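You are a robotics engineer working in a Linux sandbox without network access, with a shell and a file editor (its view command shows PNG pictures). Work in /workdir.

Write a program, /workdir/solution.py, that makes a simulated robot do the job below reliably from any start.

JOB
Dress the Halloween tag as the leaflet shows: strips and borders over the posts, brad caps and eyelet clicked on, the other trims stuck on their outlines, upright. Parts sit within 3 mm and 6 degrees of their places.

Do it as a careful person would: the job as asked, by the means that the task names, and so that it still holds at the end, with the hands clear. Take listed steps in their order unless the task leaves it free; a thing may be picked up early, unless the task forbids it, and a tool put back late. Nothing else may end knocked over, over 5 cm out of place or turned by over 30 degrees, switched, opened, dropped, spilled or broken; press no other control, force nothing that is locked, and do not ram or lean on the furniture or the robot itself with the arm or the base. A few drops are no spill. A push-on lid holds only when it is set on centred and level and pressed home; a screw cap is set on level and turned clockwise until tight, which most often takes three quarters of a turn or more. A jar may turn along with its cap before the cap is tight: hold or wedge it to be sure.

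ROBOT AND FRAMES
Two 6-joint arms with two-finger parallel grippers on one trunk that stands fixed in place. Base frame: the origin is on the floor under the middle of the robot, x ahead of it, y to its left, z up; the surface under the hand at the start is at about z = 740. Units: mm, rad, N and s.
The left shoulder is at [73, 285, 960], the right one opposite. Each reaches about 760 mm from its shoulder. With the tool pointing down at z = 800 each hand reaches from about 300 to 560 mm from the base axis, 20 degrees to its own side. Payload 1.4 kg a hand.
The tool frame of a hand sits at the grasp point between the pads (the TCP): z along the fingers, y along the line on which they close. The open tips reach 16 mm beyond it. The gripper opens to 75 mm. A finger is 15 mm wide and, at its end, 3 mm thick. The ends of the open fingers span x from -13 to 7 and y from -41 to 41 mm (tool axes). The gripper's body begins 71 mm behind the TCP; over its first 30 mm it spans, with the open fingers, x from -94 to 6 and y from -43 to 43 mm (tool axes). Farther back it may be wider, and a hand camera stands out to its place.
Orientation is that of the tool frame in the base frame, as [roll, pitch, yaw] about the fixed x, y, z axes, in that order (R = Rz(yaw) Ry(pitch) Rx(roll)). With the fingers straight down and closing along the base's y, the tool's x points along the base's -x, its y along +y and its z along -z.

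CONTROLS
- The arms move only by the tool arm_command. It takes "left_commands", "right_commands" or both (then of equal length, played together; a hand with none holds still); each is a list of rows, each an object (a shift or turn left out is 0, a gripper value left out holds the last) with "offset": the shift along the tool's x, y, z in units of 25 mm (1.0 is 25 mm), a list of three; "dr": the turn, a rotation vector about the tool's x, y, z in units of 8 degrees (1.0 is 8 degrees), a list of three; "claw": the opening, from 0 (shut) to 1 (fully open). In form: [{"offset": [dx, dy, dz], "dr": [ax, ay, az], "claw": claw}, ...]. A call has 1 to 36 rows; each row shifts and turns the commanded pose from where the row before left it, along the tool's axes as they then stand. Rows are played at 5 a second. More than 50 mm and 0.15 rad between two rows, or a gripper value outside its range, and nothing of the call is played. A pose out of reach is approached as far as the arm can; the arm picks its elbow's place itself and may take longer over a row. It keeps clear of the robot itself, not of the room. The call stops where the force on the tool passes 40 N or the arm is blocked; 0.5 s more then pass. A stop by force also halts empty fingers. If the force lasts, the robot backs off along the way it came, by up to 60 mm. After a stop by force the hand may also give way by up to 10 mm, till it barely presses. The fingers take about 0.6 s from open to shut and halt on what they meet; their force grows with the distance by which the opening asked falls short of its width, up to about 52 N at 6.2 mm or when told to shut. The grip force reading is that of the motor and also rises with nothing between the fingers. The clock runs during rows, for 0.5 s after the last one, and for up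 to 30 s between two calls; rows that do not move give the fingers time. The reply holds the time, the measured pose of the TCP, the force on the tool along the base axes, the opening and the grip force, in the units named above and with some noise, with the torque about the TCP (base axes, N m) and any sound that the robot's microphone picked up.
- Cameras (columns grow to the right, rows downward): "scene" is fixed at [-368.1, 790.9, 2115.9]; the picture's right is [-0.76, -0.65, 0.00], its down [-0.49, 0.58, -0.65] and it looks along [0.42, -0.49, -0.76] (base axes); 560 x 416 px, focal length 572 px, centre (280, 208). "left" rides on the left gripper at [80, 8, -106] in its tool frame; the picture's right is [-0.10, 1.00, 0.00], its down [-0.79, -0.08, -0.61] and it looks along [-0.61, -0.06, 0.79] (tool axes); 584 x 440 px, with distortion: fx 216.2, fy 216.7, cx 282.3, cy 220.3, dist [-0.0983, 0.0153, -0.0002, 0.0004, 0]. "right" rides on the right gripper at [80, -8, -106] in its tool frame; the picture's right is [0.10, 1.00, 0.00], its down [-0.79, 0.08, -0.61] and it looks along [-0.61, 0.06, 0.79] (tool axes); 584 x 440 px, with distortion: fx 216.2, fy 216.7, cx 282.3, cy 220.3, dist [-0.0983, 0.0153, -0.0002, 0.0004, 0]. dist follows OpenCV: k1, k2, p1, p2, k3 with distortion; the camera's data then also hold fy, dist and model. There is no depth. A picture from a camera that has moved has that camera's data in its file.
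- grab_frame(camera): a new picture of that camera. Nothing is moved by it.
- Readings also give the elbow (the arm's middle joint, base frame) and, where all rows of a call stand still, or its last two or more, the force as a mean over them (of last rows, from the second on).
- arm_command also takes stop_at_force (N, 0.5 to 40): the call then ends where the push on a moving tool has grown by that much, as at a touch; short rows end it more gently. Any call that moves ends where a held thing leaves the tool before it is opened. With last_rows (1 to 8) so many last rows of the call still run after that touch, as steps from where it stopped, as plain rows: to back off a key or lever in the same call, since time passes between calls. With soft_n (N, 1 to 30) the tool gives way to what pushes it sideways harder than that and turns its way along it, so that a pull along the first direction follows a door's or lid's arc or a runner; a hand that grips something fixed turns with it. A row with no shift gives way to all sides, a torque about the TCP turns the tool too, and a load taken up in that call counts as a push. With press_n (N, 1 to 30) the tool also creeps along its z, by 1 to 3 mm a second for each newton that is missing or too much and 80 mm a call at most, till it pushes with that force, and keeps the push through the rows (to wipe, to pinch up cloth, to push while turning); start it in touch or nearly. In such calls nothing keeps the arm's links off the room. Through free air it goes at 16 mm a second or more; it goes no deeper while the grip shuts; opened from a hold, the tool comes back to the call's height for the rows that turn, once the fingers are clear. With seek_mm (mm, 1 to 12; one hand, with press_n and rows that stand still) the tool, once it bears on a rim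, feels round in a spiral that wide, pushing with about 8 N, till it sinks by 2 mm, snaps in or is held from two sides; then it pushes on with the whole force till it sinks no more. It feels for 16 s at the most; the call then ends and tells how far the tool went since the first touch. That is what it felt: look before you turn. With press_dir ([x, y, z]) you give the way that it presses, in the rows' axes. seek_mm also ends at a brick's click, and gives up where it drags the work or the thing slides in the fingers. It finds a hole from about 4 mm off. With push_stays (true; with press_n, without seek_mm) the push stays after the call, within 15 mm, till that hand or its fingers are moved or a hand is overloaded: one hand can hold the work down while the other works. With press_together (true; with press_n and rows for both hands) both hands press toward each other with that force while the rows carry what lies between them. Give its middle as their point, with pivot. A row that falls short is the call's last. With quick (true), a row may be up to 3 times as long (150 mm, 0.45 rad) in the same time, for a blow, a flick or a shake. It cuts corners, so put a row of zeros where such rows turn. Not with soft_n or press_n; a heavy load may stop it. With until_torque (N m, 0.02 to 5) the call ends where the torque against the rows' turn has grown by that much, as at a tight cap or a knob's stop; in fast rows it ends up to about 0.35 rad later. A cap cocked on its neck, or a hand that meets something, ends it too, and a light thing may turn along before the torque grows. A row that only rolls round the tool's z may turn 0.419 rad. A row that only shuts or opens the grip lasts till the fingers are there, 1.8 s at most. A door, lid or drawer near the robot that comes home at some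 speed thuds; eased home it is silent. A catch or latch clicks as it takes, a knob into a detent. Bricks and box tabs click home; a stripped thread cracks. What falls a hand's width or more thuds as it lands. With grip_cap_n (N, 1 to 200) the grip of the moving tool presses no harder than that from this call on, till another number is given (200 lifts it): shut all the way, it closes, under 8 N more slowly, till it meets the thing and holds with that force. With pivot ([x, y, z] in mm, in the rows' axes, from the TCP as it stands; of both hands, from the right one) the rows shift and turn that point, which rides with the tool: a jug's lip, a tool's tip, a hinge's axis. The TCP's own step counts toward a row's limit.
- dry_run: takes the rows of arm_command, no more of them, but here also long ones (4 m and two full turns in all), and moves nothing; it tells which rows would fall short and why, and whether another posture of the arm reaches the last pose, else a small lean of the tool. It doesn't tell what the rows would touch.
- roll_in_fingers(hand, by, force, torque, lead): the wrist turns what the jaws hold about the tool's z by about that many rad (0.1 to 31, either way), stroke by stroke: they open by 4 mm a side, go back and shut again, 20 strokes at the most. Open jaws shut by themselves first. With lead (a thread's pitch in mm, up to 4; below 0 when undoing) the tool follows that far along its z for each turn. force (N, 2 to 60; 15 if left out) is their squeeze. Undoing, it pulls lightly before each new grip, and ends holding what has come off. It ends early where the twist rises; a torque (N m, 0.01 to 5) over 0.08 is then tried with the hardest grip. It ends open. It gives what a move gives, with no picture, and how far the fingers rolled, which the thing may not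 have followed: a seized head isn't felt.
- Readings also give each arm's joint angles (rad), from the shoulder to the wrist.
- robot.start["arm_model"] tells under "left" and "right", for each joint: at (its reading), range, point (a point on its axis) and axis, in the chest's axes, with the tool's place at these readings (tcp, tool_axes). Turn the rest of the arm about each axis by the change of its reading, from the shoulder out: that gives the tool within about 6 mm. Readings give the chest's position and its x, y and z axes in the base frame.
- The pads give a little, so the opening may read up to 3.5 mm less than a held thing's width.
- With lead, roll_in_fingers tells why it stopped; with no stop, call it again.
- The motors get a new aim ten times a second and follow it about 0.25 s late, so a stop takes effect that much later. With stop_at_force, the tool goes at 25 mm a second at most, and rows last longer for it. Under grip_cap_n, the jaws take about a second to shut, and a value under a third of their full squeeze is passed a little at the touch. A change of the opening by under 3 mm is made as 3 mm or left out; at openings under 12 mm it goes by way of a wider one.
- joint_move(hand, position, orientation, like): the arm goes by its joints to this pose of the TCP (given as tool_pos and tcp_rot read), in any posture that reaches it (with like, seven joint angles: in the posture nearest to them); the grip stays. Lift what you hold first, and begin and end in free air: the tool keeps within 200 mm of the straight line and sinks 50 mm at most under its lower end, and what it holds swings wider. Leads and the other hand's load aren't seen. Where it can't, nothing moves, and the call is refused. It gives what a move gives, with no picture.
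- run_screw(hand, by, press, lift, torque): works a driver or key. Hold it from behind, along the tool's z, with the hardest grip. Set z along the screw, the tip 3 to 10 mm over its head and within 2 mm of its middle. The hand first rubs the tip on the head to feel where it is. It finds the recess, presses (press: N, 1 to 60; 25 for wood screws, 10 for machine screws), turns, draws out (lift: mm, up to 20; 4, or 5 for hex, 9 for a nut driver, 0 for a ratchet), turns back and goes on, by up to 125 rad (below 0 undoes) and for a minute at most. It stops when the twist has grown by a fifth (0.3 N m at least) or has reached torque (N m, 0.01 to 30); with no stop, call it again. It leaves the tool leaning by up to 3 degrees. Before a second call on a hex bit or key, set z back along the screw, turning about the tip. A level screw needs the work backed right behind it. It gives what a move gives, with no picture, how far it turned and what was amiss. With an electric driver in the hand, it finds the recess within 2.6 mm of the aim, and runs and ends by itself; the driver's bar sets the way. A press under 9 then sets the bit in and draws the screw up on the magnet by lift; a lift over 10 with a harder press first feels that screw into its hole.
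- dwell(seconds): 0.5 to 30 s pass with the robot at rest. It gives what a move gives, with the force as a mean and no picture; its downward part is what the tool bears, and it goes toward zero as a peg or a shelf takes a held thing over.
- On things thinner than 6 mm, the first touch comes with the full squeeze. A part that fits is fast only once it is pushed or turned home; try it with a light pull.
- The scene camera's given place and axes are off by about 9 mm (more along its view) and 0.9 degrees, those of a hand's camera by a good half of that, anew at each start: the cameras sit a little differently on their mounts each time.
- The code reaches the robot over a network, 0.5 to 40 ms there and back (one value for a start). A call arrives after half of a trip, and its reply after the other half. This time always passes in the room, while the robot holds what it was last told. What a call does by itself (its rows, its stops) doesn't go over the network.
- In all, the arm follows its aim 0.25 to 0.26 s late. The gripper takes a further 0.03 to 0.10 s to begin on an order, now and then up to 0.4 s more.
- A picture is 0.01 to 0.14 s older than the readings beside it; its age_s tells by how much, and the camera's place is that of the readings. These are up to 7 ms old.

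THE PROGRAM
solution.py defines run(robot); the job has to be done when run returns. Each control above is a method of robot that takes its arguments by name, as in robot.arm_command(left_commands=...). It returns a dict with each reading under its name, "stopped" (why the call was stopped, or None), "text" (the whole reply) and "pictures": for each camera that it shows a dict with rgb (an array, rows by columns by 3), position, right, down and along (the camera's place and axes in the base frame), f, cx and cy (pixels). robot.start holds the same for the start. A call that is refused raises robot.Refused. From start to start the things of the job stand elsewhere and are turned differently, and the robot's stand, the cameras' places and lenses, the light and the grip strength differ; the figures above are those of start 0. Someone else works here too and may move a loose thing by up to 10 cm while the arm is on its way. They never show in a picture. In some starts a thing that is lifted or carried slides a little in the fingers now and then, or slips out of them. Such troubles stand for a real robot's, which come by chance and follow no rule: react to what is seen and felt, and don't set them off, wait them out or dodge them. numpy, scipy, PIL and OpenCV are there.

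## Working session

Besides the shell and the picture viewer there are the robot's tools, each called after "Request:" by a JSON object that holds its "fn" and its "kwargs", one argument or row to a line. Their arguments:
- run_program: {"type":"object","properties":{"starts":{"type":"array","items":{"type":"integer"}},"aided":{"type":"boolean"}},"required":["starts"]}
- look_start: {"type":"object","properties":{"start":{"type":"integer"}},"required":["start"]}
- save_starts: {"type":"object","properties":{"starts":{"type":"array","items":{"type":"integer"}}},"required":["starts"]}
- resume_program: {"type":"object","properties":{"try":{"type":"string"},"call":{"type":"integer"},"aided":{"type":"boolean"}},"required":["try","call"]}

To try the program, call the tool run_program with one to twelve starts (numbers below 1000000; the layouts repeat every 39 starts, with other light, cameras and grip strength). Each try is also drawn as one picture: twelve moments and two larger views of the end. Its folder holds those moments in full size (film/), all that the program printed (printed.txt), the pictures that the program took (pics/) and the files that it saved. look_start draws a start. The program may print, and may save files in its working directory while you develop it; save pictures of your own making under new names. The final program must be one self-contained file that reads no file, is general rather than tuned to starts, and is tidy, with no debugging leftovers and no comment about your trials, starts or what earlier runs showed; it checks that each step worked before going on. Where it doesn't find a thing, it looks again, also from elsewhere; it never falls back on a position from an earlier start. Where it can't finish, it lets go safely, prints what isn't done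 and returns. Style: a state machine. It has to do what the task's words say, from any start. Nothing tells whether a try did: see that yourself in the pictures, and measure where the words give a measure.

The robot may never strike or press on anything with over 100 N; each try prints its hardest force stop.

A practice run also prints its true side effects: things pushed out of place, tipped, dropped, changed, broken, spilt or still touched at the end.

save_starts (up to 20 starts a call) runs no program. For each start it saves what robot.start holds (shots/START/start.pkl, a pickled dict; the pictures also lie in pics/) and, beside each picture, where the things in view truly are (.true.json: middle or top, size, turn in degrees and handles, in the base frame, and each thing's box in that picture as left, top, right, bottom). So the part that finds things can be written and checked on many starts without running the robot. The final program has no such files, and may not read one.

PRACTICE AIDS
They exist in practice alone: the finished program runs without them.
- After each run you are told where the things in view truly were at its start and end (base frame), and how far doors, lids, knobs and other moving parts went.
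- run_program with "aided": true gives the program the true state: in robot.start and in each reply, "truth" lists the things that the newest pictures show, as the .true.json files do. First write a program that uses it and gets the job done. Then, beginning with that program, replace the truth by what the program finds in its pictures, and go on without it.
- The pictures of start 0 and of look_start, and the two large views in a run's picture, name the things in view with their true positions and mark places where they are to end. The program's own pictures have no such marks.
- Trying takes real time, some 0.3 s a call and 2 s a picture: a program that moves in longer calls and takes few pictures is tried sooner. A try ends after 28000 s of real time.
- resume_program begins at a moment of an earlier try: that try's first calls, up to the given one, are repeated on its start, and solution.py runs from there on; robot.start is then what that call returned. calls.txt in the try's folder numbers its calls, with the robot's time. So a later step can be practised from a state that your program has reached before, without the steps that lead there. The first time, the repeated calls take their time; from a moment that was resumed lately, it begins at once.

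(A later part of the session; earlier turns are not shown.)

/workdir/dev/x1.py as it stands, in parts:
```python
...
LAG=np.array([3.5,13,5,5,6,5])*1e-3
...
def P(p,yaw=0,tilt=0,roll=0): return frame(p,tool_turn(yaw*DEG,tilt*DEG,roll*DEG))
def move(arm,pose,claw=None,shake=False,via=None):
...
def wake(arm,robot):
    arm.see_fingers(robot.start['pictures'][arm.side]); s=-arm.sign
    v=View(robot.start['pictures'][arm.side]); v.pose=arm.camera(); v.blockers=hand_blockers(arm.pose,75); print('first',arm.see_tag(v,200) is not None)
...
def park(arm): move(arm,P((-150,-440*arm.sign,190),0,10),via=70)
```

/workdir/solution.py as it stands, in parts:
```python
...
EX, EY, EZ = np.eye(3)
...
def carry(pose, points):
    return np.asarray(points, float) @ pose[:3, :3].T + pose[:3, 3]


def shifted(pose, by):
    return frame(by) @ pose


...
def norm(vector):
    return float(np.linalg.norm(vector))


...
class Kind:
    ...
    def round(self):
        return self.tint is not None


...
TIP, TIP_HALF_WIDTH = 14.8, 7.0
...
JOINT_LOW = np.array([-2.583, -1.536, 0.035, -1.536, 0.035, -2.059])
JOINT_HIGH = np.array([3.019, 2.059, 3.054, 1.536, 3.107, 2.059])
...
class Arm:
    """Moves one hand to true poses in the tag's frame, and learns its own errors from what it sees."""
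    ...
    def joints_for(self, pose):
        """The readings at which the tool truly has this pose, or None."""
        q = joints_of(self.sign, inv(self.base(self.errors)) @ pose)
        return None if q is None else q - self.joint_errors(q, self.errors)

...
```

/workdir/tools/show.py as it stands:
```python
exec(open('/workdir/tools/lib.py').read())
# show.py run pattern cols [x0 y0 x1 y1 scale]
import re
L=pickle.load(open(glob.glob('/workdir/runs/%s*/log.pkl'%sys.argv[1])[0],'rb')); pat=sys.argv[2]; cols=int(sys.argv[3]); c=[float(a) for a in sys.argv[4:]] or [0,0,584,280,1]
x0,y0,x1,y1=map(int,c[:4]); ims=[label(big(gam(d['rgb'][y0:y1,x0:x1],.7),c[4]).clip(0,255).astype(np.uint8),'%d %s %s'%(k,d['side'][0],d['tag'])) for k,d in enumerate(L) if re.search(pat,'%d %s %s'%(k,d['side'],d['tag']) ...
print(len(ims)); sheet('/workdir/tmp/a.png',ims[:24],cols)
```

Request:
{"fn": "run_program", "kwargs": {
  "starts": [0,39,78,117,156,195,234,273]
}}

```text
start 0: the program ran to its end; ended at 280 s after 194 calls; force stops 0; side effects: tg brad1 is still touched; picture: runs/023_start0/film.png
truly, at the start (base frame, mm): glitter strip middle [390.0, 90.0, 757.0], turned -90.0 degrees; glitter strip middle [390.0, -120.0, 757.0], turned -90.0 degrees; pumpkin border middle [490.0, 215.0, 757.0], turned -90.0 degrees; bone border middle [425.0, 215.0, 757.0], turned -90.0 degrees; cat picture middle [350.0, 215.0, 759.0], turned -90.0 degrees; poison label middle [485.0, -205.0, 760.0], turned -90.0 degrees; venom label middle [485.0, -285.0, 760.0], turned -90.0 degrees; paper rosette middle [383.0, -196.0, 755.0], turned -39.0 degrees; paper rosette middle [352.0, -312.0, 755.0], turned -60.0 degrees; paper rosette middle [395.0, -284.0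, 755.0], turned -72.0 degrees; chipboard bat middle [266.0, 215.0, 760.0], turned -90.0 degrees; brad cap middle [284.0, -222.0, 754.0], turned 178.0 degrees; brad cap middle [287.0, -164.0, 754.0], turned 36.0 degrees; brad cap middle [333.0, -174.0, 754.0], turned 35.0 degrees; brad cap middle [313.0, -414.0, 746.0], turned 134.0 degrees; tufted eyelet middle [256.0, -314.0, 757.0], turned -168.0 degrees
truly, at the end (base frame, mm): glitter strip middle [377.0, 35.0, 754.0], turned -90.0 degrees; glitter strip middle [377.0, -65.0, 754.0], turned -90.0 degrees; pumpkin border middle [290.0, -15.0, 757.0], turned -90.0 degrees; bone border middle [467.0, -16.0, 764.0], turned -90.0 degrees; cat picture middle [350.0, 215.0, 759.0], turned -90.0 degrees; poison label middle [485.0, -205.0, 760.0], turned -90.0 degrees; venom label middle [485.0, -285.0, 760.0], turned -90.0 degrees; paper rosette middle [352.0, -312.0, 755.0], turned -60.0 degrees; chipboard bat middle [266.0, 215.0, 760.0], turned -90.0 degrees; brad cap middle [290.0, -65.0, 765.0], turned -152.0 degrees; brad cap middle [289.0, 35.0, 766.0], turned 57.0 degrees; brad cap middle [333.0, -174.0, 754.0], turned 35.0 degrees; tufted eyelet middle [256.0, -312.0, 757.0], turned 110.0 degrees; tag project board middle [375.0, -15.0, 748.0], turned -90.0 degrees; jumbo tag middle [390.0, -15.0, 756.0], turned -90.0 degrees; tag leaflet middle [650.0, -15.0, 873.0], turned -90.0 degrees
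/workdir/runs/023_start0
R real 50 sim 24 rest 1.9 | 1 1 1 1 1
sr real 129 sim 52 rest 1.2 | 2 1 1 1 1 3 4 2 2 4 2 3 3
L real 178 sim 79 rest 2.2 | 1 2 1 1 1
sl real 279 sim 113 rest 1.3 | 2 1 1 1 1 2 3 3 2 2 6 5 3 4 3 3 4 2
pump real 363 sim 149 rest 1.5 | 1 1 1 1 2 3 3 3 2 3 2 2 2 2 2 2 3 2 1
bone real 448 sim 190 rest 0.9 | 1 1 2 2 2 2 2 2 2 2 2 2 2 2 2 2 2 2 2 2 2 3 2 1
R real 485 sim 218 rest 1.0 | 1 1 1 1 1
c1 real 560 sim 255 rest 0.9 | 1 1 1 1 2 1 2 2 2 2 2 2 2 2 1 2 3 2 1
TimeoutError() 1 1 1 2 2 2 2 2 2 2 3

start 39: the program ran to its end; ended at 110 s after 83 calls; force stops 0; side effects: none; picture: runs/023_start39/film.png
truly, at the start (base frame, mm): glitter strip middle [390.0, 90.0, 757.0], turned -90.0 degrees; glitter strip middle [390.0, -120.0, 757.0], turned -90.0 degrees; pumpkin border middle [490.0, 215.0, 757.0], turned -90.0 degrees; bone border middle [425.0, 215.0, 757.0], turned -90.0 degrees; cat picture middle [350.0, 215.0, 759.0], turned -90.0 degrees; poison label middle [485.0, -205.0, 760.0], turned -90.0 degrees; venom label middle [485.0, -285.0, 760.0], turned -90.0 degrees; paper rosette middle [383.0, -196.0, 755.0], turned -39.0 degrees; paper rosette middle [352.0, -312.0, 755.0], turned -60.0 degrees; paper rosette middle [395.0, -284.0, 755.0], turned -73.0 degrees; chipboard bat middle [266.0, 215.0, 760.0], turned -90.0 degrees; brad cap middle [284.0, -222.0, 754.0], turned 178.0 degrees; brad cap middle [287.0, -164.0, 754.0], turned 36.0 degrees; brad cap middle [333.0, -174.0, 754.0], turned 35.0 degrees; brad cap middle [313.0, -414.0, 746.0], turned 134.0 degrees; tufted eyelet middle [256.0, -314.0, 757.0], turned -168.0 degrees
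truly, at the end (base frame, mm): glitter strip middle [390.0, 90.0, 757.0], turned -90.0 degrees; glitter strip middle [390.0, -120.0, 757.0], turned -90.0 degrees; pumpkin border middle [491.0, 215.0, 757.0], turned -90.0 degrees; bone border middle [425.0, 215.0, 757.0], turned -90.0 degrees; cat picture middle [423.0, -14.0, 756.0], turned -90.0 degrees; poison label middle [485.0, -205.0, 760.0], turned -90.0 degrees; venom label middle [485.0, -285.0, 760.0], turned -90.0 degrees; paper rosette middle [383.0, -196.0, 755.0], turned -39.0 degrees; paper rosette middle [352.0, -312.0, 755.0], turned -60.0 degrees; paper rosette middle [395.0, -284.0, 755.0], turned -73.0 degrees; chipboard bat middle [441.0, -24.0, 761.0], turned -90.0 degrees; brad cap middle [284.0, -222.0, 754.0], turned 178.0 degrees; brad cap middle [287.0, -164.0, 754.0], turned 36.0 degrees; brad cap middle [333.0, -174.0, 754.0], turned 35.0 degrees; brad cap middle [313.0, -414.0, 746.0], turned 134.0 degrees; tufted eyelet middle [257.0, -316.0, 757.0], turned -85.0 degrees
/workdir/runs/023_start39
L real 39 sim 21 rest 2.0 | 1 1 1 1 1
cat real 153 sim 70 rest 1.7 | 1 1 1 1 2 2 1 2 2 3 2 2 2 2 1 2 2 1 3 2 2 2 3 2 2 3 2 2 3 3 2 1
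bat real 239 sim 108 rest 1.7 | 1 1 1 2 3 2 2 2 2 2 2 3 2 2 2 3 5 4 1 1

start 78: the program ran to its end; ended at 94 s after 68 calls; force stops 0; side effects: none; picture: runs/023_start78/film.png
truly, at the start (base frame, mm): glitter strip middle [390.0, 90.0, 757.0], turned -90.0 degrees; glitter strip middle [390.0, -120.0, 757.0], turned -90.0 degrees; pumpkin border middle [490.0, 215.0, 757.0], turned -90.0 degrees; bone border middle [425.0, 215.0, 757.0], turned -90.0 degrees; cat picture middle [350.0, 215.0, 759.0], turned -90.0 degrees; poison label middle [485.0, -205.0, 760.0], turned -90.0 degrees; venom label middle [485.0, -285.0, 760.0], turned -90.0 degrees; paper rosette middle [383.0, -196.0, 755.0], turned -39.0 degrees; paper rosette middle [352.0, -312.0, 755.0], turned -60.0 degrees; paper rosette middle [395.0, -284.0, 755.0], turned -73.0 degrees; chipboard bat middle [266.0, 215.0, 760.0], turned -90.0 degrees; brad cap middle [284.0, -222.0, 754.0], turned 178.0 degrees; brad cap middle [287.0, -164.0, 754.0], turned 36.0 degrees; brad cap middle [333.0, -174.0, 754.0], turned 35.0 degrees; brad cap middle [313.0, -414.0, 746.0], turned 134.0 degrees; tufted eyelet middle [256.0, -314.0, 757.0], turned -168.0 degrees
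truly, at the end (base frame, mm): glitter strip middle [390.0, 90.0, 757.0], turned -90.0 degrees; glitter strip middle [390.0, -120.0, 757.0], turned -90.0 degrees; pumpkin border middle [490.0, 215.0, 757.0], turned -90.0 degrees; bone border middle [425.0, 215.0, 757.0], turned -90.0 degrees; cat picture middle [350.0, 215.0, 759.0], turned -90.0 degrees; poison label middle [371.0, 6.0, 756.0], turned -85.0 degrees; venom label middle [371.0, -35.0, 756.0], turned -90.0 degrees; paper rosette middle [383.0, -196.0, 755.0], turned -39.0 degrees; paper rosette middle [352.0, -312.0, 755.0], turned -60.0 degrees; paper rosette middle [395.0, -284.0, 755.0], turned -72.0 degrees; chipboard bat middle [266.0, 215.0, 760.0], turned -90.0 degrees; brad cap middle [284.0, -222.0, 754.0], turned 178.0 degrees; brad cap middle [287.0, -164.0, 754.0], turned 36.0 degrees; brad cap middle [333.0, -174.0, 754.0], turned 35.0 degrees; brad cap middle [313.0, -414.0, 746.0], turned 134.0 degrees; tufted eyelet middle [257.0, -316.0, 757.0], turned -85.0 degrees
/workdir/runs/023_start78
R real 47 sim 24 rest 1.7 | 1 1 2 2 1
poison real 139 sim 60 rest 1.2 | 1 1 1 2 3 3 2 2 2 1 2 3 2 2 2 2 3 5 5 2 2
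venom real 219 sim 92 rest 1.4 | 1 1 3 2 3 2 2 2 2 3 2 2 4 3 2 1

start 117: the program ran to its end; ended at 131 s after 102 calls; force stops 0; side effects: none; picture: runs/023_start117/film.png
truly, at the start (base frame, mm): glitter strip middle [390.0, 90.0, 757.0], turned -90.0 degrees; glitter strip middle [390.0, -120.0, 757.0], turned -90.0 degrees; pumpkin border middle [490.0, 215.0, 757.0], turned -90.0 degrees; bone border middle [425.0, 215.0, 757.0], turned -90.0 degrees; cat picture middle [350.0, 215.0, 759.0], turned -90.0 degrees; poison label middle [485.0, -205.0, 760.0], turned -90.0 degrees; venom label middle [485.0, -285.0, 760.0], turned -90.0 degrees; paper rosette middle [383.0, -196.0, 755.0], turned -39.0 degrees; paper rosette middle [352.0, -312.0, 755.0], turned -60.0 degrees; paper rosette middle [395.0, -284.0, 755.0], turned -73.0 degrees; chipboard bat middle [266.0, 215.0, 760.0], turned -90.0 degrees; brad cap middle [284.0, -222.0, 754.0], turned 178.0 degrees; brad cap middle [287.0, -164.0, 754.0], turned 36.0 degrees; brad cap middle [333.0, -174.0, 754.0], turned 35.0 degrees; brad cap middle [313.0, -414.0, 746.0], turned 134.0 degrees; tufted eyelet middle [256.0, -314.0, 757.0], turned -168.0 degrees
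truly, at the end (base frame, mm): glitter strip middle [390.0, 90.0, 757.0], turned -90.0 degrees; glitter strip middle [390.0, -120.0, 757.0], turned -90.0 degrees; pumpkin border middle [490.0, 215.0, 757.0], turned -90.0 degrees; bone border middle [425.0, 215.0, 757.0], turned -90.0 degrees; cat picture middle [350.0, 215.0, 759.0], turned -90.0 degrees; poison label middle [485.0, -205.0, 760.0], turned -90.0 degrees; venom label middle [485.0, -285.0, 760.0], turned -90.0 degrees; paper rosette middle [330.0, 14.0, 760.0], turned -45.0 degrees; paper rosette middle [331.0, -15.0, 760.0], turned -60.0 degrees; paper rosette middle [330.0, -45.0, 760.0], turned -76.0 degrees; chipboard bat middle [266.0, 215.0, 760.0], turned -90.0 degrees; brad cap middle [284.0, -222.0, 754.0], turned 178.0 degrees; brad cap middle [287.0, -164.0, 754.0], turned 36.0 degrees; brad cap middle [333.0, -174.0, 754.0], turned 35.0 degrees; brad cap middle [313.0, -414.0, 746.0], turned 134.0 degrees; tufted eyelet middle [257.0, -316.0, 757.0], turned -85.0 degrees
/workdir/runs/023_start117
R real 49 sim 23 rest 1.8 | 1 1 2 1 1
r1 real 158 sim 58 rest 1.6 | 1 1 5 4 4 8 3 4 4 3 2 2 2 2 2 3 4 4 4 2 2
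r2 real 241 sim 93 rest 2.6 | 1 1 1 2 1 2 1 2 3 2 2 2 3 4 5 3 2 1
r3 real 334 sim 129 rest 2.2 | 2 1 2 1 1 3 2 2 3 2 2 2 2 3 2 2 2 3 4 5 3 2

start 156: the program ran to its end; ended at 130 s after 95 calls; force stops 0; side effects: none; picture: runs/023_start156/film.png
truly, at the start (base frame, mm): glitter strip middle [390.0, 90.0, 757.0], turned -90.0 degrees; glitter strip middle [390.0, -120.0, 757.0], turned -90.0 degrees; pumpkin border middle [490.0, 215.0, 757.0], turned -90.0 degrees; bone border middle [425.0, 215.0, 757.0], turned -90.0 degrees; cat picture middle [350.0, 215.0, 759.0], turned -90.0 degrees; poison label middle [485.0, -205.0, 760.0], turned -90.0 degrees; venom label middle [485.0, -285.0, 760.0], turned -90.0 degrees; paper rosette middle [383.0, -196.0, 755.0], turned -39.0 degrees; paper rosette middle [352.0, -312.0, 755.0], turned -60.0 degrees; paper rosette middle [395.0, -284.0, 755.0], turned -73.0 degrees; chipboard bat middle [266.0, 215.0, 760.0], turned -90.0 degrees; brad cap middle [284.0, -222.0, 754.0], turned 178.0 degrees; brad cap middle [287.0, -164.0, 754.0], turned 36.0 degrees; brad cap middle [333.0, -174.0, 754.0], turned 35.0 degrees; brad cap middle [313.0, -414.0, 746.0], turned 134.0 degrees; tufted eyelet middle [256.0, -314.0, 757.0], turned -168.0 degrees
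truly, at the end (base frame, mm): glitter strip middle [390.0, 90.0, 757.0], turned -90.0 degrees; glitter strip middle [390.0, -120.0, 757.0], turned -90.0 degrees; pumpkin border middle [491.0, 215.0, 757.0], turned -90.0 degrees; bone border middle [425.0, 215.0, 757.0], turned -90.0 degrees; cat picture middle [350.0, 215.0, 759.0], turned -90.0 degrees; poison label middle [485.0, -205.0, 760.0], turned -90.0 degrees; venom label middle [485.0, -285.0, 760.0], turned -90.0 degrees; paper rosette middle [383.0, -196.0, 755.0], turned -39.0 degrees; paper rosette middle [352.0, -312.0, 755.0], turned -60.0 degrees; paper rosette middle [395.0, -284.0, 755.0], turned -73.0 degrees; chipboard bat middle [266.0, 215.0, 760.0], turned -90.0 degrees; brad cap middle [290.0, -66.0, 765.0], turned -152.0 degrees; brad cap middle [290.0, 34.0, 765.0], turned 59.0 degrees; brad cap middle [466.0, -65.0, 765.0], turned 50.0 degrees; brad cap middle [313.0, -414.0, 746.0], turned 134.0 degrees; tufted eyelet middle [257.0, -316.0, 757.0], turned -85.0 degrees
/workdir/runs/023_start156
R real 48 sim 24 rest 2.1 | 1 1 1 2 1
c1 real 141 sim 60 rest 1.3 | 1 1 2 3 2 2 2 2 2 2 2 2 3 2 3 4 2 1
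c2 real 241 sim 96 rest 1.4 | 2 1 2 2 2 2 1 2 3 3 2 2 3 2 2 4 2 1
c3 real 319 sim 128 rest 1.0 | 1 2 1 2 3 2 2 2 2 2 2 2 3 1 1

start 195: the program ran to its end; ended at 133 s after 102 calls; force stops 0; side effects: none; picture: runs/023_start195/film.png
truly, at the start (base frame, mm): glitter strip middle [390.0, 90.0, 757.0], turned -90.0 degrees; glitter strip middle [390.0, -120.0, 757.0], turned -90.0 degrees; pumpkin border middle [490.0, 215.0, 757.0], turned -90.0 degrees; bone border middle [425.0, 215.0, 757.0], turned -90.0 degrees; cat picture middle [350.0, 215.0, 759.0], turned -90.0 degrees; poison label middle [485.0, -205.0, 760.0], turned -90.0 degrees; venom label middle [485.0, -285.0, 760.0], turned -90.0 degrees; paper rosette middle [383.0, -196.0, 755.0], turned -39.0 degrees; paper rosette middle [352.0, -312.0, 755.0], turned -60.0 degrees; paper rosette middle [395.0, -284.0, 755.0], turned -73.0 degrees; chipboard bat middle [266.0, 215.0, 760.0], turned -90.0 degrees; brad cap middle [284.0, -222.0, 754.0], turned 178.0 degrees; brad cap middle [287.0, -164.0, 754.0], turned 36.0 degrees; brad cap middle [333.0, -174.0, 754.0], turned 35.0 degrees; brad cap middle [313.0, -414.0, 746.0], turned 134.0 degrees; tufted eyelet middle [256.0, -314.0, 757.0], turned -168.0 degrees
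truly, at the end (base frame, mm): glitter strip middle [378.0, 35.0, 757.0], turned -90.0 degrees; glitter strip middle [390.0, -120.0, 757.0], turned -90.0 degrees; pumpkin border middle [290.0, -15.0, 754.0], turned -90.0 degrees; bone border middle [466.0, -15.0, 754.0], turned -90.0 degrees; cat picture middle [350.0, 215.0, 759.0], turned -90.0 degrees; poison label middle [485.0, -205.0, 760.0], turned -90.0 degrees; venom label middle [485.0, -285.0, 760.0], turned -90.0 degrees; paper rosette middle [383.0, -196.0, 755.0], turned -39.0 degrees; paper rosette middle [352.0, -312.0, 755.0], turned -60.0 degrees; paper rosette middle [395.0, -284.0, 755.0], turned -73.0 degrees; chipboard bat middle [266.0, 215.0, 760.0], turned -90.0 degrees; brad cap middle [284.0, -222.0, 754.0], turned 178.0 degrees; brad cap middle [287.0, -164.0, 754.0], turned 36.0 degrees; brad cap middle [333.0, -174.0, 754.0], turned 35.0 degrees; brad cap middle [313.0, -414.0, 746.0], turned 134.0 degrees; tufted eyelet middle [257.0, -316.0, 757.0], turned -85.0 degrees
/workdir/runs/023_start195
L real 46 sim 21 rest 2.2 | 1 1 1 1 2
pump real 132 sim 54 rest 1.1 | 1 1 1 2 1 2 2 3 2 2 2 2 2 3 4 2
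bone real 232 sim 93 rest 1.4 | 1 1 3 3 2 2 3 3 2 3 4 2 2 3 2 3 4 2 3 3 3 2 1
sl real 323 sim 131 rest 1.3 | 1 1 1 1 2 2 2 2 2 2 3 2 3 2 3 3 2 2 2 3 2 2

start 234: the program ran to its end; ended at 108 s after 82 calls; force stops 0; side effects: none; picture: runs/023_start234/film.png
truly, at the start (base frame, mm): glitter strip middle [390.0, 90.0, 757.0], turned -90.0 degrees; glitter strip middle [390.0, -120.0, 757.0], turned -90.0 degrees; pumpkin border middle [490.0, 215.0, 757.0], turned -90.0 degrees; bone border middle [425.0, 215.0, 757.0], turned -90.0 degrees; cat picture middle [350.0, 215.0, 759.0], turned -90.0 degrees; poison label middle [485.0, -205.0, 760.0], turned -90.0 degrees; venom label middle [485.0, -285.0, 760.0], turned -90.0 degrees; paper rosette middle [383.0, -196.0, 755.0], turned -39.0 degrees; paper rosette middle [352.0, -312.0, 755.0], turned -60.0 degrees; paper rosette middle [395.0, -284.0, 755.0], turned -73.0 degrees; chipboard bat middle [266.0, 215.0, 760.0], turned -90.0 degrees; brad cap middle [284.0, -222.0, 754.0], turned 178.0 degrees; brad cap middle [287.0, -164.0, 754.0], turned 36.0 degrees; brad cap middle [333.0, -174.0, 754.0], turned 35.0 degrees; brad cap middle [313.0, -414.0, 746.0], turned 134.0 degrees; tufted eyelet middle [256.0, -314.0, 757.0], turned -168.0 degrees
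truly, at the end (base frame, mm): glitter strip middle [390.0, 90.0, 757.0], turned -90.0 degrees; glitter strip middle [390.0, -120.0, 757.0], turned -90.0 degrees; pumpkin border middle [490.0, 215.0, 757.0], turned -90.0 degrees; bone border middle [425.0, 215.0, 757.0], turned -90.0 degrees; cat picture middle [350.0, 215.0, 759.0], turned -90.0 degrees; poison label middle [485.0, -205.0, 760.0], turned -90.0 degrees; venom label middle [369.0, -36.0, 757.0], turned -90.0 degrees; paper rosette middle [404.0, -218.0, 755.0], turned -40.0 degrees; paper rosette middle [352.0, -312.0, 755.0], turned -60.0 degrees; paper rosette middle [395.0, -284.0, 755.0], turned -72.0 degrees; chipboard bat middle [266.0, 215.0, 760.0], turned -90.0 degrees; brad cap middle [284.0, -222.0, 754.0], turned 178.0 degrees; brad cap middle [287.0, -164.0, 754.0], turned 36.0 degrees; brad cap middle [333.0, -174.0, 754.0], turned 35.0 degrees; brad cap middle [313.0, -414.0, 746.0], turned 134.0 degrees; tufted eyelet middle [257.0, -316.0, 757.0], turned -85.0 degrees
/workdir/runs/023_start234
R real 47 sim 23 rest 2.1 | 1 2 1 1 1
venom real 142 sim 65 rest 1.7 | 2 1 2 1 2 4 2 2 2 3 2 2 2 2 2 1 3 2 2 2 2 2 3 3 2 1
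r1 real 251 sim 106 rest 1.1 | 2 2 4 5 4 6 4 3 4 4 1 1 1 1 1 2 1 1 1 1 2 4 3 1 1

start 273: the program ran to its end; ended at 105 s after 80 calls; force stops 0; side effects: none; picture: runs/023_start273/film.png
truly, at the start (base frame, mm): glitter strip middle [390.0, 90.0, 757.0], turned -90.0 degrees; glitter strip middle [390.0, -120.0, 757.0], turned -90.0 degrees; pumpkin border middle [490.0, 215.0, 757.0], turned -90.0 degrees; bone border middle [425.0, 215.0, 757.0], turned -90.0 degrees; cat picture middle [350.0, 215.0, 759.0], turned -90.0 degrees; poison label middle [485.0, -205.0, 760.0], turned -90.0 degrees; venom label middle [485.0, -285.0, 760.0], turned -90.0 degrees; paper rosette middle [383.0, -196.0, 755.0], turned -39.0 degrees; paper rosette middle [352.0, -312.0, 755.0], turned -60.0 degrees; paper rosette middle [395.0, -284.0, 755.0], turned -73.0 degrees; chipboard bat middle [266.0, 215.0, 760.0], turned -90.0 degrees; brad cap middle [284.0, -222.0, 754.0], turned 178.0 degrees; brad cap middle [287.0, -164.0, 754.0], turned 36.0 degrees; brad cap middle [333.0, -174.0, 754.0], turned 35.0 degrees; brad cap middle [313.0, -414.0, 746.0], turned 134.0 degrees; tufted eyelet middle [256.0, -314.0, 757.0], turned -168.0 degrees
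truly, at the end (base frame, mm): glitter strip middle [390.0, 90.0, 757.0], turned -90.0 degrees; glitter strip middle [390.0, -120.0, 757.0], turned -90.0 degrees; pumpkin border middle [491.0, 215.0, 757.0], turned -90.0 degrees; bone border middle [425.0, 215.0, 757.0], turned -90.0 degrees; cat picture middle [423.0, -14.0, 760.0], turned -89.0 degrees; poison label middle [485.0, -205.0, 760.0], turned -90.0 degrees; venom label middle [485.0, -285.0, 760.0], turned -90.0 degrees; paper rosette middle [383.0, -196.0, 755.0], turned -39.0 degrees; paper rosette middle [352.0, -312.0, 755.0], turned -60.0 degrees; paper rosette middle [395.0, -284.0, 755.0], turned -73.0 degrees; brad cap middle [284.0, -222.0, 754.0], turned 178.0 degrees; brad cap middle [287.0, -164.0, 754.0], turned 36.0 degrees; brad cap middle [333.0, -174.0, 754.0], turned 35.0 degrees; brad cap middle [313.0, -414.0, 746.0], turned 134.0 degrees; tufted eyelet middle [257.0, -316.0, 757.0], turned -85.0 degrees; jumbo tag middle [390.0, -15.0, 756.0], turned -90.0 degrees
/workdir/runs/023_start273
L real 43 sim 22 rest 2.3 | 1 1 2 1 1
bat real 135 sim 60 rest 1.4 | 1 1 1 2 3 2 2 2 2 2 3 2 2 2 3 1 4 5 3 2 1
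cat real 272 sim 103 rest 0.9 | 1 2 2 2 2 3 2 4 5 4 3 4 6 4 3 4 3 4 6 3 4 3 4 4 4 4 2 3
```

```bash
cd /workdir && sed -n '/== bone/,/== brad/p' runs/023_start0/all.txt | cut -c1-170; for s in 0 39 78 117 156 195 234 273; do echo "-- $s"; grep -E '^==|held|final|missed|STOP|seek' runs/023_start$s/all.txt | cut -c1-110 | sed 's/  */ /g' | tr '\n' ';' | cut -c1-1500; echo; done; python3 tools/show.py 023_start0 'bone' 3 100 0 500 280 1.3
```

```text
== bone border
  part 0.82 [ 35.27 231.76   2.6    0.07   0.     0.04]
   claw 0 -> 19.2 13.5 None []
  held 0.82 [-0.01 -1.26  0.02 -0.36 -0.38  0.21]
  held 0.75 [ 0.01 -0.1  -0.05  0.05  0.07 -0.08]
   steer missed [ 2.63 -1.41  5.06]
   steer missed [ 0.77 -1.26 -0.56]
  down [ 1.28 -1.95  7.61 -0.29 -0.17  0.07] []
   claw 27 -> 27.2 0.0 None []
  final 0.29 [ 1.41 -1.83  0.07 -0.13  0.2  -0.8 ]
== brad cap
-- 0
== strip; held 0.71 [-0.2 -0.09 0.83 0.36 -0.68 -0.09]; held 0.55 [-0.15 0.05 -0.34 -0.02 1.19 0.03]; final 0.73 [ 0.13 0.7 -0.35 -0.11 -0.3 0.51];== strip; held 0.66 [-0.26 0.24 1.21 0.35 -1.17 -0.67]; held 0.49 [ 0.04 -0.02 0.92 0.13 -1.04 0.07]; final 0.71 [-0.15 -1.22 -0.04 -0.33 0.4 -0.5 ];== pumpkin border; held 0.84 [-0.36 -1.53 1.24 -0.62 -3.79 0. ]; held 0.73 [-0.02 0.12 0.23 0.08 -0.06 -0.08]; steer missed [-0.3 0.48 0.08]; final 0.72 [ 0.51 -0.12 0.39 0.08 0.09 -0.07];== bone border; held 0.82 [-0.01 -1.26 0.02 -0.36 -0.38 0.21]; held 0.75 [ 0.01 -0.1 -0.05 0.05 0.07 -0.08]; steer missed [ 2.63 -1.41 5.06]; steer missed [ 0.77 -1.26 -0.56]; final 0.29 [ 1.41 -1.83 0.07 -0.13 0.2 -0.8 ];== brad cap; held 0.57 [ 0.71 0.03 0.03 -0.11 0.12 0.11]; held 0.64 [-0.71 -0.25 -0.51 0.03 -0.09 -0.01]; seek [-1.01 -0.3 -1.47 -0.05 0.3 0.13] stopped in row 3 (right hand): it sank and bears again, or is hel; final 0.46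 [ 0.66 -0.99 0.04 -0.09 -0.03 -0.01];== brad cap; held 0.60 [ 1.45 0.34 0.27 -0.14 0.25 0.05]; held 0.50 [ 0.13 -0.27 -0.01 0.03 0.02 -0. ];

-- 39
== cat picture; steer missed [0.43 0.17 0.59]; held 0.85 [-0.13 -0.04 0.24 -0.13 -0.14 -0.12]; held 0.79 [-0.09 0. -0.01 0.09 0.08 -0.05]; steer missed [0.26 0.32 3.93]; steer missed [-0.06 0.95 3.28]; final 0.76 [ 0.18 0.64 -0.79 -0.23 0.16 0.2 ];== bat; held 0.52 [-0.61 0.2 -0.34 2.04 -0.57 -0.72]; held 0.52 [ 0. -0.05 0.12 -0.18 -0.08 -0.55]; final 0.49 [ 2.31 -0.75 -0.28 1. 0.3 -0.96];

-- 78
== poison label; held 0.80 [-0.27 -0.32 -1.02 -1.81 0.13 0.41]; held 0.32 [-0.42 -0.19 -0.09 0.13 -0.08 0.28]; final 1.00 [ 0.49 1. -0.12 -0.23 0.15 5.36];== venom label; held 0.60 [-0.07 0.21 -0.01 0.28 -0.03 -0.04]; held 0.65 [-0.13 -0.13 -0.09 0. -0.11 0.12]; final 0.99 [ 1.3 1.26 -0. 1.14 -0.32 0.19];

-- 117
== orange rosette; steer missed [-0.7 0.04 1.69]; held 0.65 [-0.05 0.89 -0.05 -2.36 -0.27 -0.1 ]; held 0.71 [-0.14 0.15 0.04 -0.08 -0.04 -0. ]; final 0.73 [-0.71 0.66 -0.11 0.41 0.81 0.22];== purple rosette; held 0.54 [ 0.54 2. 0.37 0.06 -1.7 -0.11]; held 0.50 [-0.1 -0.1 -0.05 0.02 0.03 -0. ]; final 0.64 [ 0.49 -0.55 0. -0.23 -0.23 0.08];== green rosette; held 0.54 [0. 2.16 0.46 0.31 0.64 0.02]; held 0.50 [ 0.03 0.11 0.05 -0.02 -0.04 0. ]; steer missed [-0.97 -0.88 -0.05]; final 0.79 [-1.36 -2.58 -0.2 -0.06 0.08 0.08];

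-- 156
== brad cap; held 0.54 [ 0.37 0.11 -0.03 -0.01 0.06 -0.08]; held 0.62 [-0.4 -0.23 -0.36 0.02 -0.05 0.01]; steer missed [-1.87 -1.93 -0.62]; seek [-0.64 -0.08 -0.56 0.04 0.17 0.1 ] stopped in row 3 (right hand): it sank and bears again, or is hel; final 0.57 [-1.8 -0.69 -0.11 0.06 -0.03 -0.02];== brad cap; steer missed [-0.17 0.04 0.29]; held 0.54 [ 2.04 0.5 0.44 -0.06 0.55 -0.05]; held 0.50 [-0.19 -0.11 -0.22 0.03 -0.03 -0. ]; seek [ 2.62 0.53 -7.58 0.58 -1.98 0.21] stopped in row 3 (right hand): it sank and bears again, or is hel; final 0.58 [-1.32 -0.79 -0.2 0.08 0. 0.01];== brad cap; held 0.64 [ 3.24 2.18 1.07 -1.71 1.75 0.04]; held 0.46 [ 0.35 -0.1 0.42 0.02 0.11 -0. ]; seek [ 4.03 2.85 -9.82 1.02 -3.66 -0.29] stopped in row 3 (right hand): it sank and bears again, or is hel; final 0.56 [-1.7 -1.14 -0.38 -0.04 0.05 0.04];

-- 195
== pumpkin border; held 0.82 [-0.21 -1.05 1.63 -0.06 3.93 0.06]; held 0.70 [-0.08 0.13 0.23 -0.01 0.21 -0.07]; final 0.64 [-0.13 1.53 -0.32 1.35 0.14 0.03];== bone border; held 0.77 [ 0.07 -1.59 -0.14 -0.2 -0.25 0.06]; held 0.69 [ 0. -0.07 -0.06 0. 0.11 0.06]; steer missed [-0.34 0.29 1.77]; steer missed [-1.24 0.56 -0.1 ]; final 0.68 [ 0.11 1.8 -0.56 1.1 -0.18 0.01];== strip; held 0.68 [ 0.27 0.2 0.39 -0.85 -0.9 0.17]; held 0.67 [-0.08 -0.58 -0.14 0.03 0.91 0.18]; final 0.65 [ 0.17 -0.71 0.61 0.62 -1.54 -0.26];

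-- 234
== venom label; steer missed [-0.76 -0.23 -0.27]; held 0.74 [-0.35 -1.01 -0.33 0.12 0.3 0.12]; held 0.80 [-0.01 -0.19 -0.09 0.13 -0.13 0.1 ]; final 0.99 [-1.06 -0.84 0.04 -0.63 -0.15 -0.01];== orange rosette; steer missed [0.53 0.17 2.27]; held 0.00 [ 0. -0. 0. 0. 0. -0.]; held 0.00 [ 0. -0. 0. -0. -0. -0.]; final 0.10 [ 0.98 -1.55 -0.07 0.06 0.04 0. ];

-- 273
== bat; held 0.55 [-0.44 -1.69 0.15 2.89 -0.58 0.34]; held 0.47 [ 0.08 0.02 -0.05 -0.04 -0.04 -0.17]; steer missed [-2.16 1.42 -2.4 ]; final 0.24 [ 1.09 3.66 -0.31 0.02 -0.05 0.01];== cat picture; held 0.87 [-0.04 -1.58 0.13 -0.25 -0.23 0.05]; held 0.83 [-0.04 -0.1 -0.11 -0.03 0.21 -0.06]; steer missed [0.14 0.17 1.35]; steer missed [ 0.89 -0.28 1.9 ]; final 0.42 [-0.32 -1.84 0.4 0.13 -1.04 0.55];

7
```

View /workdir/tmp/a.png

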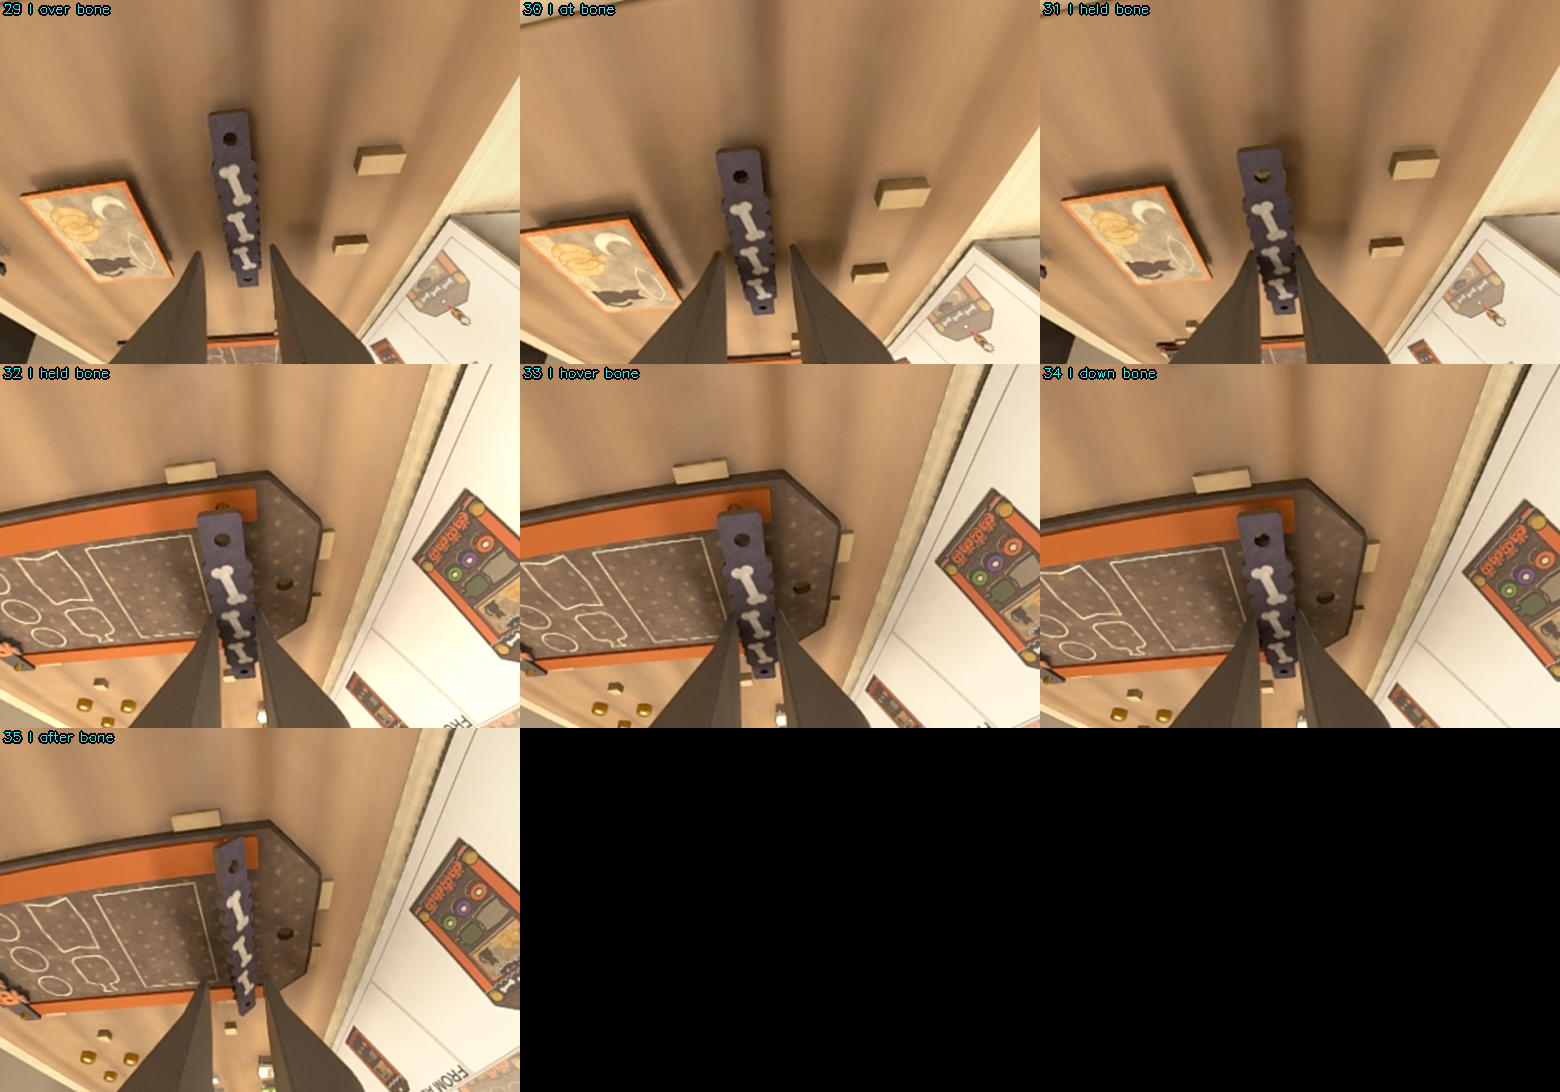

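```bash
cd /workdir && cat > dev/e10.py <<'EOF'
import os,re
REC=[]
def play(arm,aims,what):
    q0,a0=arm.q.copy(),arm.aim.copy(); arm.play(aims); REC.append(dict(what=what,side=arm.side,q0=q0,a0=a0,q=arm.q.copy(),a=arm.aim.copy(),n=len(aims))); return q0
class Band:
    def __init__(s): s.x=np.c_[np.zeros(6),LAG]; s.P=np.array([np.diag([2e-3,.3*h])**2 for h in LAG])
    def forget(s):
        s.x[:,0]=0; s.P[:,0,1]=s.P[:,1,0]=0; s.P[:,0,0]=(LAG*.25)**2; s.P[:,1,1]+=(LAG*.15)**2
    def feel(s,arm,q0):
        for j in range(6):
            lag=arm.aim[j]-arm.q[j]; d=arm.q[j]-q0[j]; way=np.sign(lag-s.x[j,0])
            if d*way>1e-3 or abs(lag-s.x[j,0])>s.x[j,1]:
                H=np.array([1,way]); s.P[j,0,0]+=.5e-3**2; K=s.P[j]@H/(H@s.P[j]@H+1e-3**2); s.x[j]+=K*(lag-H@s.x[j]); s.P[j]-=np.outer(K,H@s.P[j])
    def aim(s,goal,q,share=1):
        miss=goal-q; way=np.where(abs(miss)>.8e-3,np.sign(miss),0); return goal+s.x[:,0]+way*s.x[:,1]*share
def err(arm,pose): return arm.pose[:3,3]+arm.pose[:3,2]*TIP-carry(pose,(0,0,TIP))
def run(robot):
    n=int(re.search(r'start(\d+)',os.getcwd()).group(1)); mode=n%4; rng=np.random.default_rng(n//4)
    L,R=Arm(robot,'left'),Arm(robot,'right'); out=[]
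    wake(L,robot); wake(R,robot)
    try:
      for arm,other in ((L,R),(R,L)):
        park(other); B=Band(); s=-arm.sign
        for k in range(7):
            while True:
                pose=P((rng.uniform(-120,90),s*rng.uniform(-50,250),45),-s*rng.choice([0,40,90]),rng.choice([0,10,20,35])); q=arm.joints_for(pose)
                if q is not None and (q>JOINT_LOW+.1).all() and (q<JOINT_HIGH-.1).all() and q[2]>.7: break
            try: move(arm,shifted(pose,EZ*9),shake=True,via=60)
            except RuntimeError: continue
            B.forget(); es=[err(arm,shifted(pose,EZ*9))]
            def go(pose,pitch,what,share=1):
                goal=arm.joints_for(pose); end=B.aim(goal,arm.q,share); first=end-(goal-arm.q); n=int(norm(err(arm,pose))/pitch)+1
                if mode==0: aims=list(np.linspace(first,end,n+1))
                elif mode==1: aims=[(arm.aim+first)/2]+list(np.linspace(first,end,n+1))+[end]
                elif mode==2: aims=[end] if n<3 else list(np.linspace(first,end,n+1))
                else: aims=[arm.aim+(end-arm.aim)*f for f in (.6,.85,1)] if n<3 else list(np.linspace(first,end,n+1))
                B.feel(arm,play(arm,aims,what)); es.append(err(arm,pose))
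            go(pose,2.5,'sink')
            for t in range(5): go(pose,1.5,'steer')
            go(shifted(pose,-EZ*2.5),1,'last')
            out.append(es)
            print(arm.side[0],' '.join('%.1f/%.1f'%(norm(e[:2]),e[2]) for e in es),(B.x[:,1]*1e3).round(0))
    finally: pickle.dump((REC,out),open('ctl.pkl','wb'))
    E=np.array(out); print('mode',mode,'side',np.sqrt((E[...,:2]**2).sum(-1).mean(0)),'z',np.sqrt((E[...,2]**2).mean(0)))
EOF
cat src/*.py dev/x1.py dev/e10.py > solution.py; sed -i 's/^            print(arm.side\[0\]/            0 and print(arm.side[0]/' solution.py
```

```text
(no output)
```

Request:
{"fn": "run_program", "kwargs": {
  "starts": [0,1,2,3]
}}

```text
start 0: the program ran to its end; ended at 259 s after 115 calls; force stops 0; side effects: none; picture: runs/024_start0/film.png
truly, at the start (base frame, mm): glitter strip middle [390.0, 90.0, 757.0], turned -90.0 degrees; glitter strip middle [390.0, -120.0, 757.0], turned -90.0 degrees; pumpkin border middle [490.0, 215.0, 757.0], turned -90.0 degrees; bone border middle [425.0, 215.0, 757.0], turned -90.0 degrees; cat picture middle [350.0, 215.0, 759.0], turned -90.0 degrees; poison label middle [485.0, -205.0, 760.0], turned -90.0 degrees; venom label middle [485.0, -285.0, 760.0], turned -90.0 degrees; paper rosette middle [383.0, -196.0, 755.0], turned -39.0 degrees; paper rosette middle [352.0, -312.0, 755.0], turned -60.0 degrees; paper rosette middle [395.0, -284.0, 755.0], turned -72.0 degrees; chipboard bat middle [266.0, 215.0, 760.0], turned -90.0 degrees; brad cap middle [284.0, -222.0, 754.0], turned 178.0 degrees; brad cap middle [287.0, -164.0, 754.0], turned 36.0 degrees; brad cap middle [333.0, -174.0, 754.0], turned 35.0 degrees; brad cap middle [313.0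, -414.0, 746.0], turned 134.0 degrees; tufted eyelet middle [256.0, -314.0, 757.0], turned -168.0 degrees
truly, at the end (base frame, mm): glitter strip middle [390.0, 90.0, 757.0], turned -90.0 degrees; glitter strip middle [390.0, -120.0, 757.0], turned -90.0 degrees; pumpkin border middle [490.0, 215.0, 757.0], turned -90.0 degrees; bone border middle [425.0, 215.0, 757.0], turned -90.0 degrees; cat picture middle [350.0, 215.0, 759.0], turned -90.0 degrees; poison label middle [485.0, -205.0, 760.0], turned -90.0 degrees; venom label middle [485.0, -285.0, 760.0], turned -90.0 degrees; paper rosette middle [383.0, -196.0, 755.0], turned -39.0 degrees; paper rosette middle [352.0, -312.0, 755.0], turned -60.0 degrees; paper rosette middle [395.0, -284.0, 755.0], turned -72.0 degrees; chipboard bat middle [266.0, 215.0, 760.0], turned -90.0 degrees; brad cap middle [284.0, -222.0, 754.0], turned 178.0 degrees; brad cap middle [287.0, -164.0, 754.0], turned 36.0 degrees; brad cap middle [333.0, -174.0, 754.0], turned 35.0 degrees; brad cap middle [313.0, -414.0, 746.0], turned 134.0 degrees; tufted eyelet middle [256.0, -314.0, 757.0], turned -168.0 degrees
first True
first True
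mode 0 side [14.53  5.12  4.97  8.11 10.5  10.36 12.35 11.66] z [3.24 6.99 8.02 3.18 9.43 3.31 9.39 5.37]

start 1: the program ran to its end; ended at 230 s after 114 calls; force stops 0; side effects: none; picture: runs/024_start1/film.png
truly, at the start (base frame, mm): glitter strip middle [490.0, 90.0, 757.0], turned -90.0 degrees; glitter strip middle [490.0, -120.0, 757.0], turned -90.0 degrees; pumpkin border middle [590.0, 215.0, 757.0], turned -90.0 degrees; bone border middle [525.0, 215.0, 757.0], turned -90.0 degrees; cat picture middle [450.0, 215.0, 759.0], turned -90.0 degrees; poison label middle [585.0, -205.0, 760.0], turned -90.0 degrees; venom label middle [585.0, -285.0, 760.0], turned -90.0 degrees; paper rosette middle [461.0, -214.0, 755.0], turned -107.0 degrees; paper rosette middle [510.0, -245.0, 763.0], turned -90.0 degrees; paper rosette middle [469.0, -293.0, 755.0], turned -46.0 degrees; chipboard bat middle [366.0, 215.0, 760.0], turned -90.0 degrees; brad cap middle [398.0, -302.0, 754.0], turned -24.0 degrees; brad cap middle [403.0, -247.0, 754.0], turned -5.0 degrees; brad cap middle [352.0, -143.0, 754.0], turned -141.0 degrees; brad cap middle [287.0, -314.0, 746.0], turned -93.0 degrees; tufted eyelet middle [339.0, -43.0, 757.0], turned -45.0 degrees
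truly, at the end (base frame, mm): glitter strip middle [490.0, 90.0, 757.0], turned -90.0 degrees; glitter strip middle [490.0, -120.0, 757.0], turned -90.0 degrees; pumpkin border middle [590.0, 215.0, 757.0], turned -90.0 degrees; bone border middle [525.0, 215.0, 757.0], turned -90.0 degrees; cat picture middle [450.0, 215.0, 759.0], turned -90.0 degrees; paper rosette middle [461.0, -214.0, 755.0], turned -107.0 degrees; paper rosette middle [510.0, -245.0, 763.0], turned -90.0 degrees; paper rosette middle [469.0, -293.0, 755.0], turned -46.0 degrees; chipboard bat middle [366.0, 215.0, 760.0], turned -90.0 degrees; brad cap middle [398.0, -302.0, 754.0], turned -24.0 degrees; brad cap middle [403.0, -247.0, 754.0], turned -5.0 degrees; brad cap middle [352.0, -143.0, 754.0], turned -141.0 degrees; brad cap middle [287.0, -314.0, 746.0], turned -93.0 degrees; tufted eyelet middle [339.0, -43.0, 757.0], turned -45.0 degrees; jumbo tag middle [490.0, -15.0, 756.0], turned -90.0 degrees; tag project board middle [475.0, -15.0, 748.0], turned -90.0 degrees
first True
first True
mode 1 side [1.47 1.21 1.   1.26 1.63 2.06 2.14 1.44] z [2.12 1.22 1.04 1.51 1.34 2.07 1.73 0.99]

start 2: the program ran to its end; ended at 177 s after 114 calls; force stops 0; side effects: none; picture: runs/024_start2/film.png
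truly, at the start (base frame, mm): glitter strip middle [490.0, 190.0, 757.0], turned -90.0 degrees; glitter strip middle [490.0, -20.0, 757.0], turned -90.0 degrees; pumpkin border middle [590.0, 315.0, 757.0], turned -90.0 degrees; bone border middle [525.0, 315.0, 757.0], turned -90.0 degrees; cat picture middle [450.0, 315.0, 759.0], turned -90.0 degrees; poison label middle [585.0, -105.0, 760.0], turned -90.0 degrees; venom label middle [585.0, -185.0, 760.0], turned -90.0 degrees; paper rosette middle [452.0, -98.0, 755.0], turned 87.0 degrees; paper rosette middle [516.0, -198.0, 763.0], turned -167.0 degrees; paper rosette middle [464.0, -166.0, 755.0], turned 69.0 degrees; chipboard bat middle [366.0, 315.0, 760.0], turned -90.0 degrees; brad cap middle [282.0, 155.0, 746.0], turned -19.0 degrees; brad cap middle [389.0, -58.0, 754.0], turned -45.0 degrees; brad cap middle [291.0, 67.0, 746.0], turned 45.0 degrees; brad cap middle [645.0, -286.0, 746.0], turned -41.0 degrees; tufted eyelet middle [460.0, -282.0, 749.0], turned -87.0 degrees
truly, at the end (base frame, mm): glitter strip middle [490.0, 190.0, 757.0], turned -90.0 degrees; glitter strip middle [490.0, -20.0, 757.0], turned -90.0 degrees; pumpkin border middle [590.0, 315.0, 757.0], turned -90.0 degrees; bone border middle [525.0, 315.0, 757.0], turned -90.0 degrees; cat picture middle [450.0, 315.0, 759.0], turned -90.0 degrees; poison label middle [585.0, -105.0, 760.0], turned -90.0 degrees; venom label middle [585.0, -185.0, 760.0], turned -90.0 degrees; paper rosette middle [452.0, -98.0, 755.0], turned 87.0 degrees; paper rosette middle [516.0, -198.0, 763.0], turned -167.0 degrees; paper rosette middle [464.0, -166.0, 755.0], turned 69.0 degrees; chipboard bat middle [366.0, 315.0, 760.0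], turned -90.0 degrees; brad cap middle [282.0, 155.0, 746.0], turned -19.0 degrees; brad cap middle [389.0, -58.0, 754.0], turned -45.0 degrees; brad cap middle [291.0, 67.0, 746.0], turned 45.0 degrees; brad cap middle [645.0, -286.0, 746.0], turned -41.0 degrees; tufted eyelet middle [460.0, -282.0, 749.0], turned -87.0 degrees
first True
first True
mode 2 side [1.19 1.78 1.36 1.27 1.54 1.46 1.38 1.77] z [1.31 1.55 1.58 1.07 0.99 0.8  0.78 1.67]

start 3: the program ran to its end; ended at 217 s after 114 calls; force stops 0; side effects: none; picture: runs/024_start3/film.png
truly, at the start (base frame, mm): glitter strip middle [540.0, 240.0, 757.0], turned -90.0 degrees; glitter strip middle [540.0, 30.0, 757.0], turned -90.0 degrees; pumpkin border middle [640.0, 365.0, 757.0], turned -90.0 degrees; bone border middle [575.0, 365.0, 757.0], turned -90.0 degrees; cat picture middle [500.0, 365.0, 759.0], turned -90.0 degrees; poison label middle [635.0, -55.0, 760.0], turned -90.0 degrees; venom label middle [635.0, -135.0, 760.0], turned -90.0 degrees; paper rosette middle [520.0, -65.0, 755.0], turned -158.0 degrees; paper rosette middle [579.0, -96.0, 757.0], turned 47.0 degrees; paper rosette middle [517.0, -144.0, 755.0], turned 57.0 degrees; chipboard bat middle [416.0, 365.0, 760.0], turned -90.0 degrees; brad cap middle [501.0, -259.0, 746.0], turned 69.0 degrees; brad cap middle [372.0, -86.0, 754.0], turned -112.0 degrees; brad cap middle [420.0, -292.0, 746.0], turned -156.0 degrees; brad cap middle [345.0, -172.0, 746.0], turned -175.0 degrees; tufted eyelet middle [370.0, 32.0, 757.0], turned -3.0 degrees
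truly, at the end (base frame, mm): glitter strip middle [540.0, 240.0, 757.0], turned -90.0 degrees; glitter strip middle [540.0, 30.0, 757.0], turned -90.0 degrees; pumpkin border middle [640.0, 365.0, 757.0], turned -90.0 degrees; bone border middle [575.0, 365.0, 757.0], turned -90.0 degrees; cat picture middle [500.0, 365.0, 759.0], turned -90.0 degrees; poison label middle [635.0, -55.0, 760.0], turned -90.0 degrees; venom label middle [635.0, -135.0, 760.0], turned -90.0 degrees; paper rosette middle [520.0, -65.0, 755.0], turned -158.0 degrees; paper rosette middle [579.0, -96.0, 757.0], turned 47.0 degrees; paper rosette middle [517.0, -144.0, 755.0], turned 57.0 degrees; chipboard bat middle [416.0, 365.0, 760.0], turned -90.0 degrees; brad cap middle [501.0, -259.0, 746.0], turned 69.0 degrees; brad cap middle [457.0, -131.0, 754.0], turned -102.0 degrees; brad cap middle [420.0, -292.0, 746.0], turned -156.0 degrees; brad cap middle [345.0, -172.0, 746.0], turned -175.0 degrees; tufted eyelet middle [370.0, 30.0, 757.0], turned -86.0 degrees
first False
first False
mode 3 side [1.68 1.56 1.74 2.68 4.   2.47 4.11 1.57] z [1.99 1.8  1.45 1.84 3.19 1.23 4.09 1.19]
```

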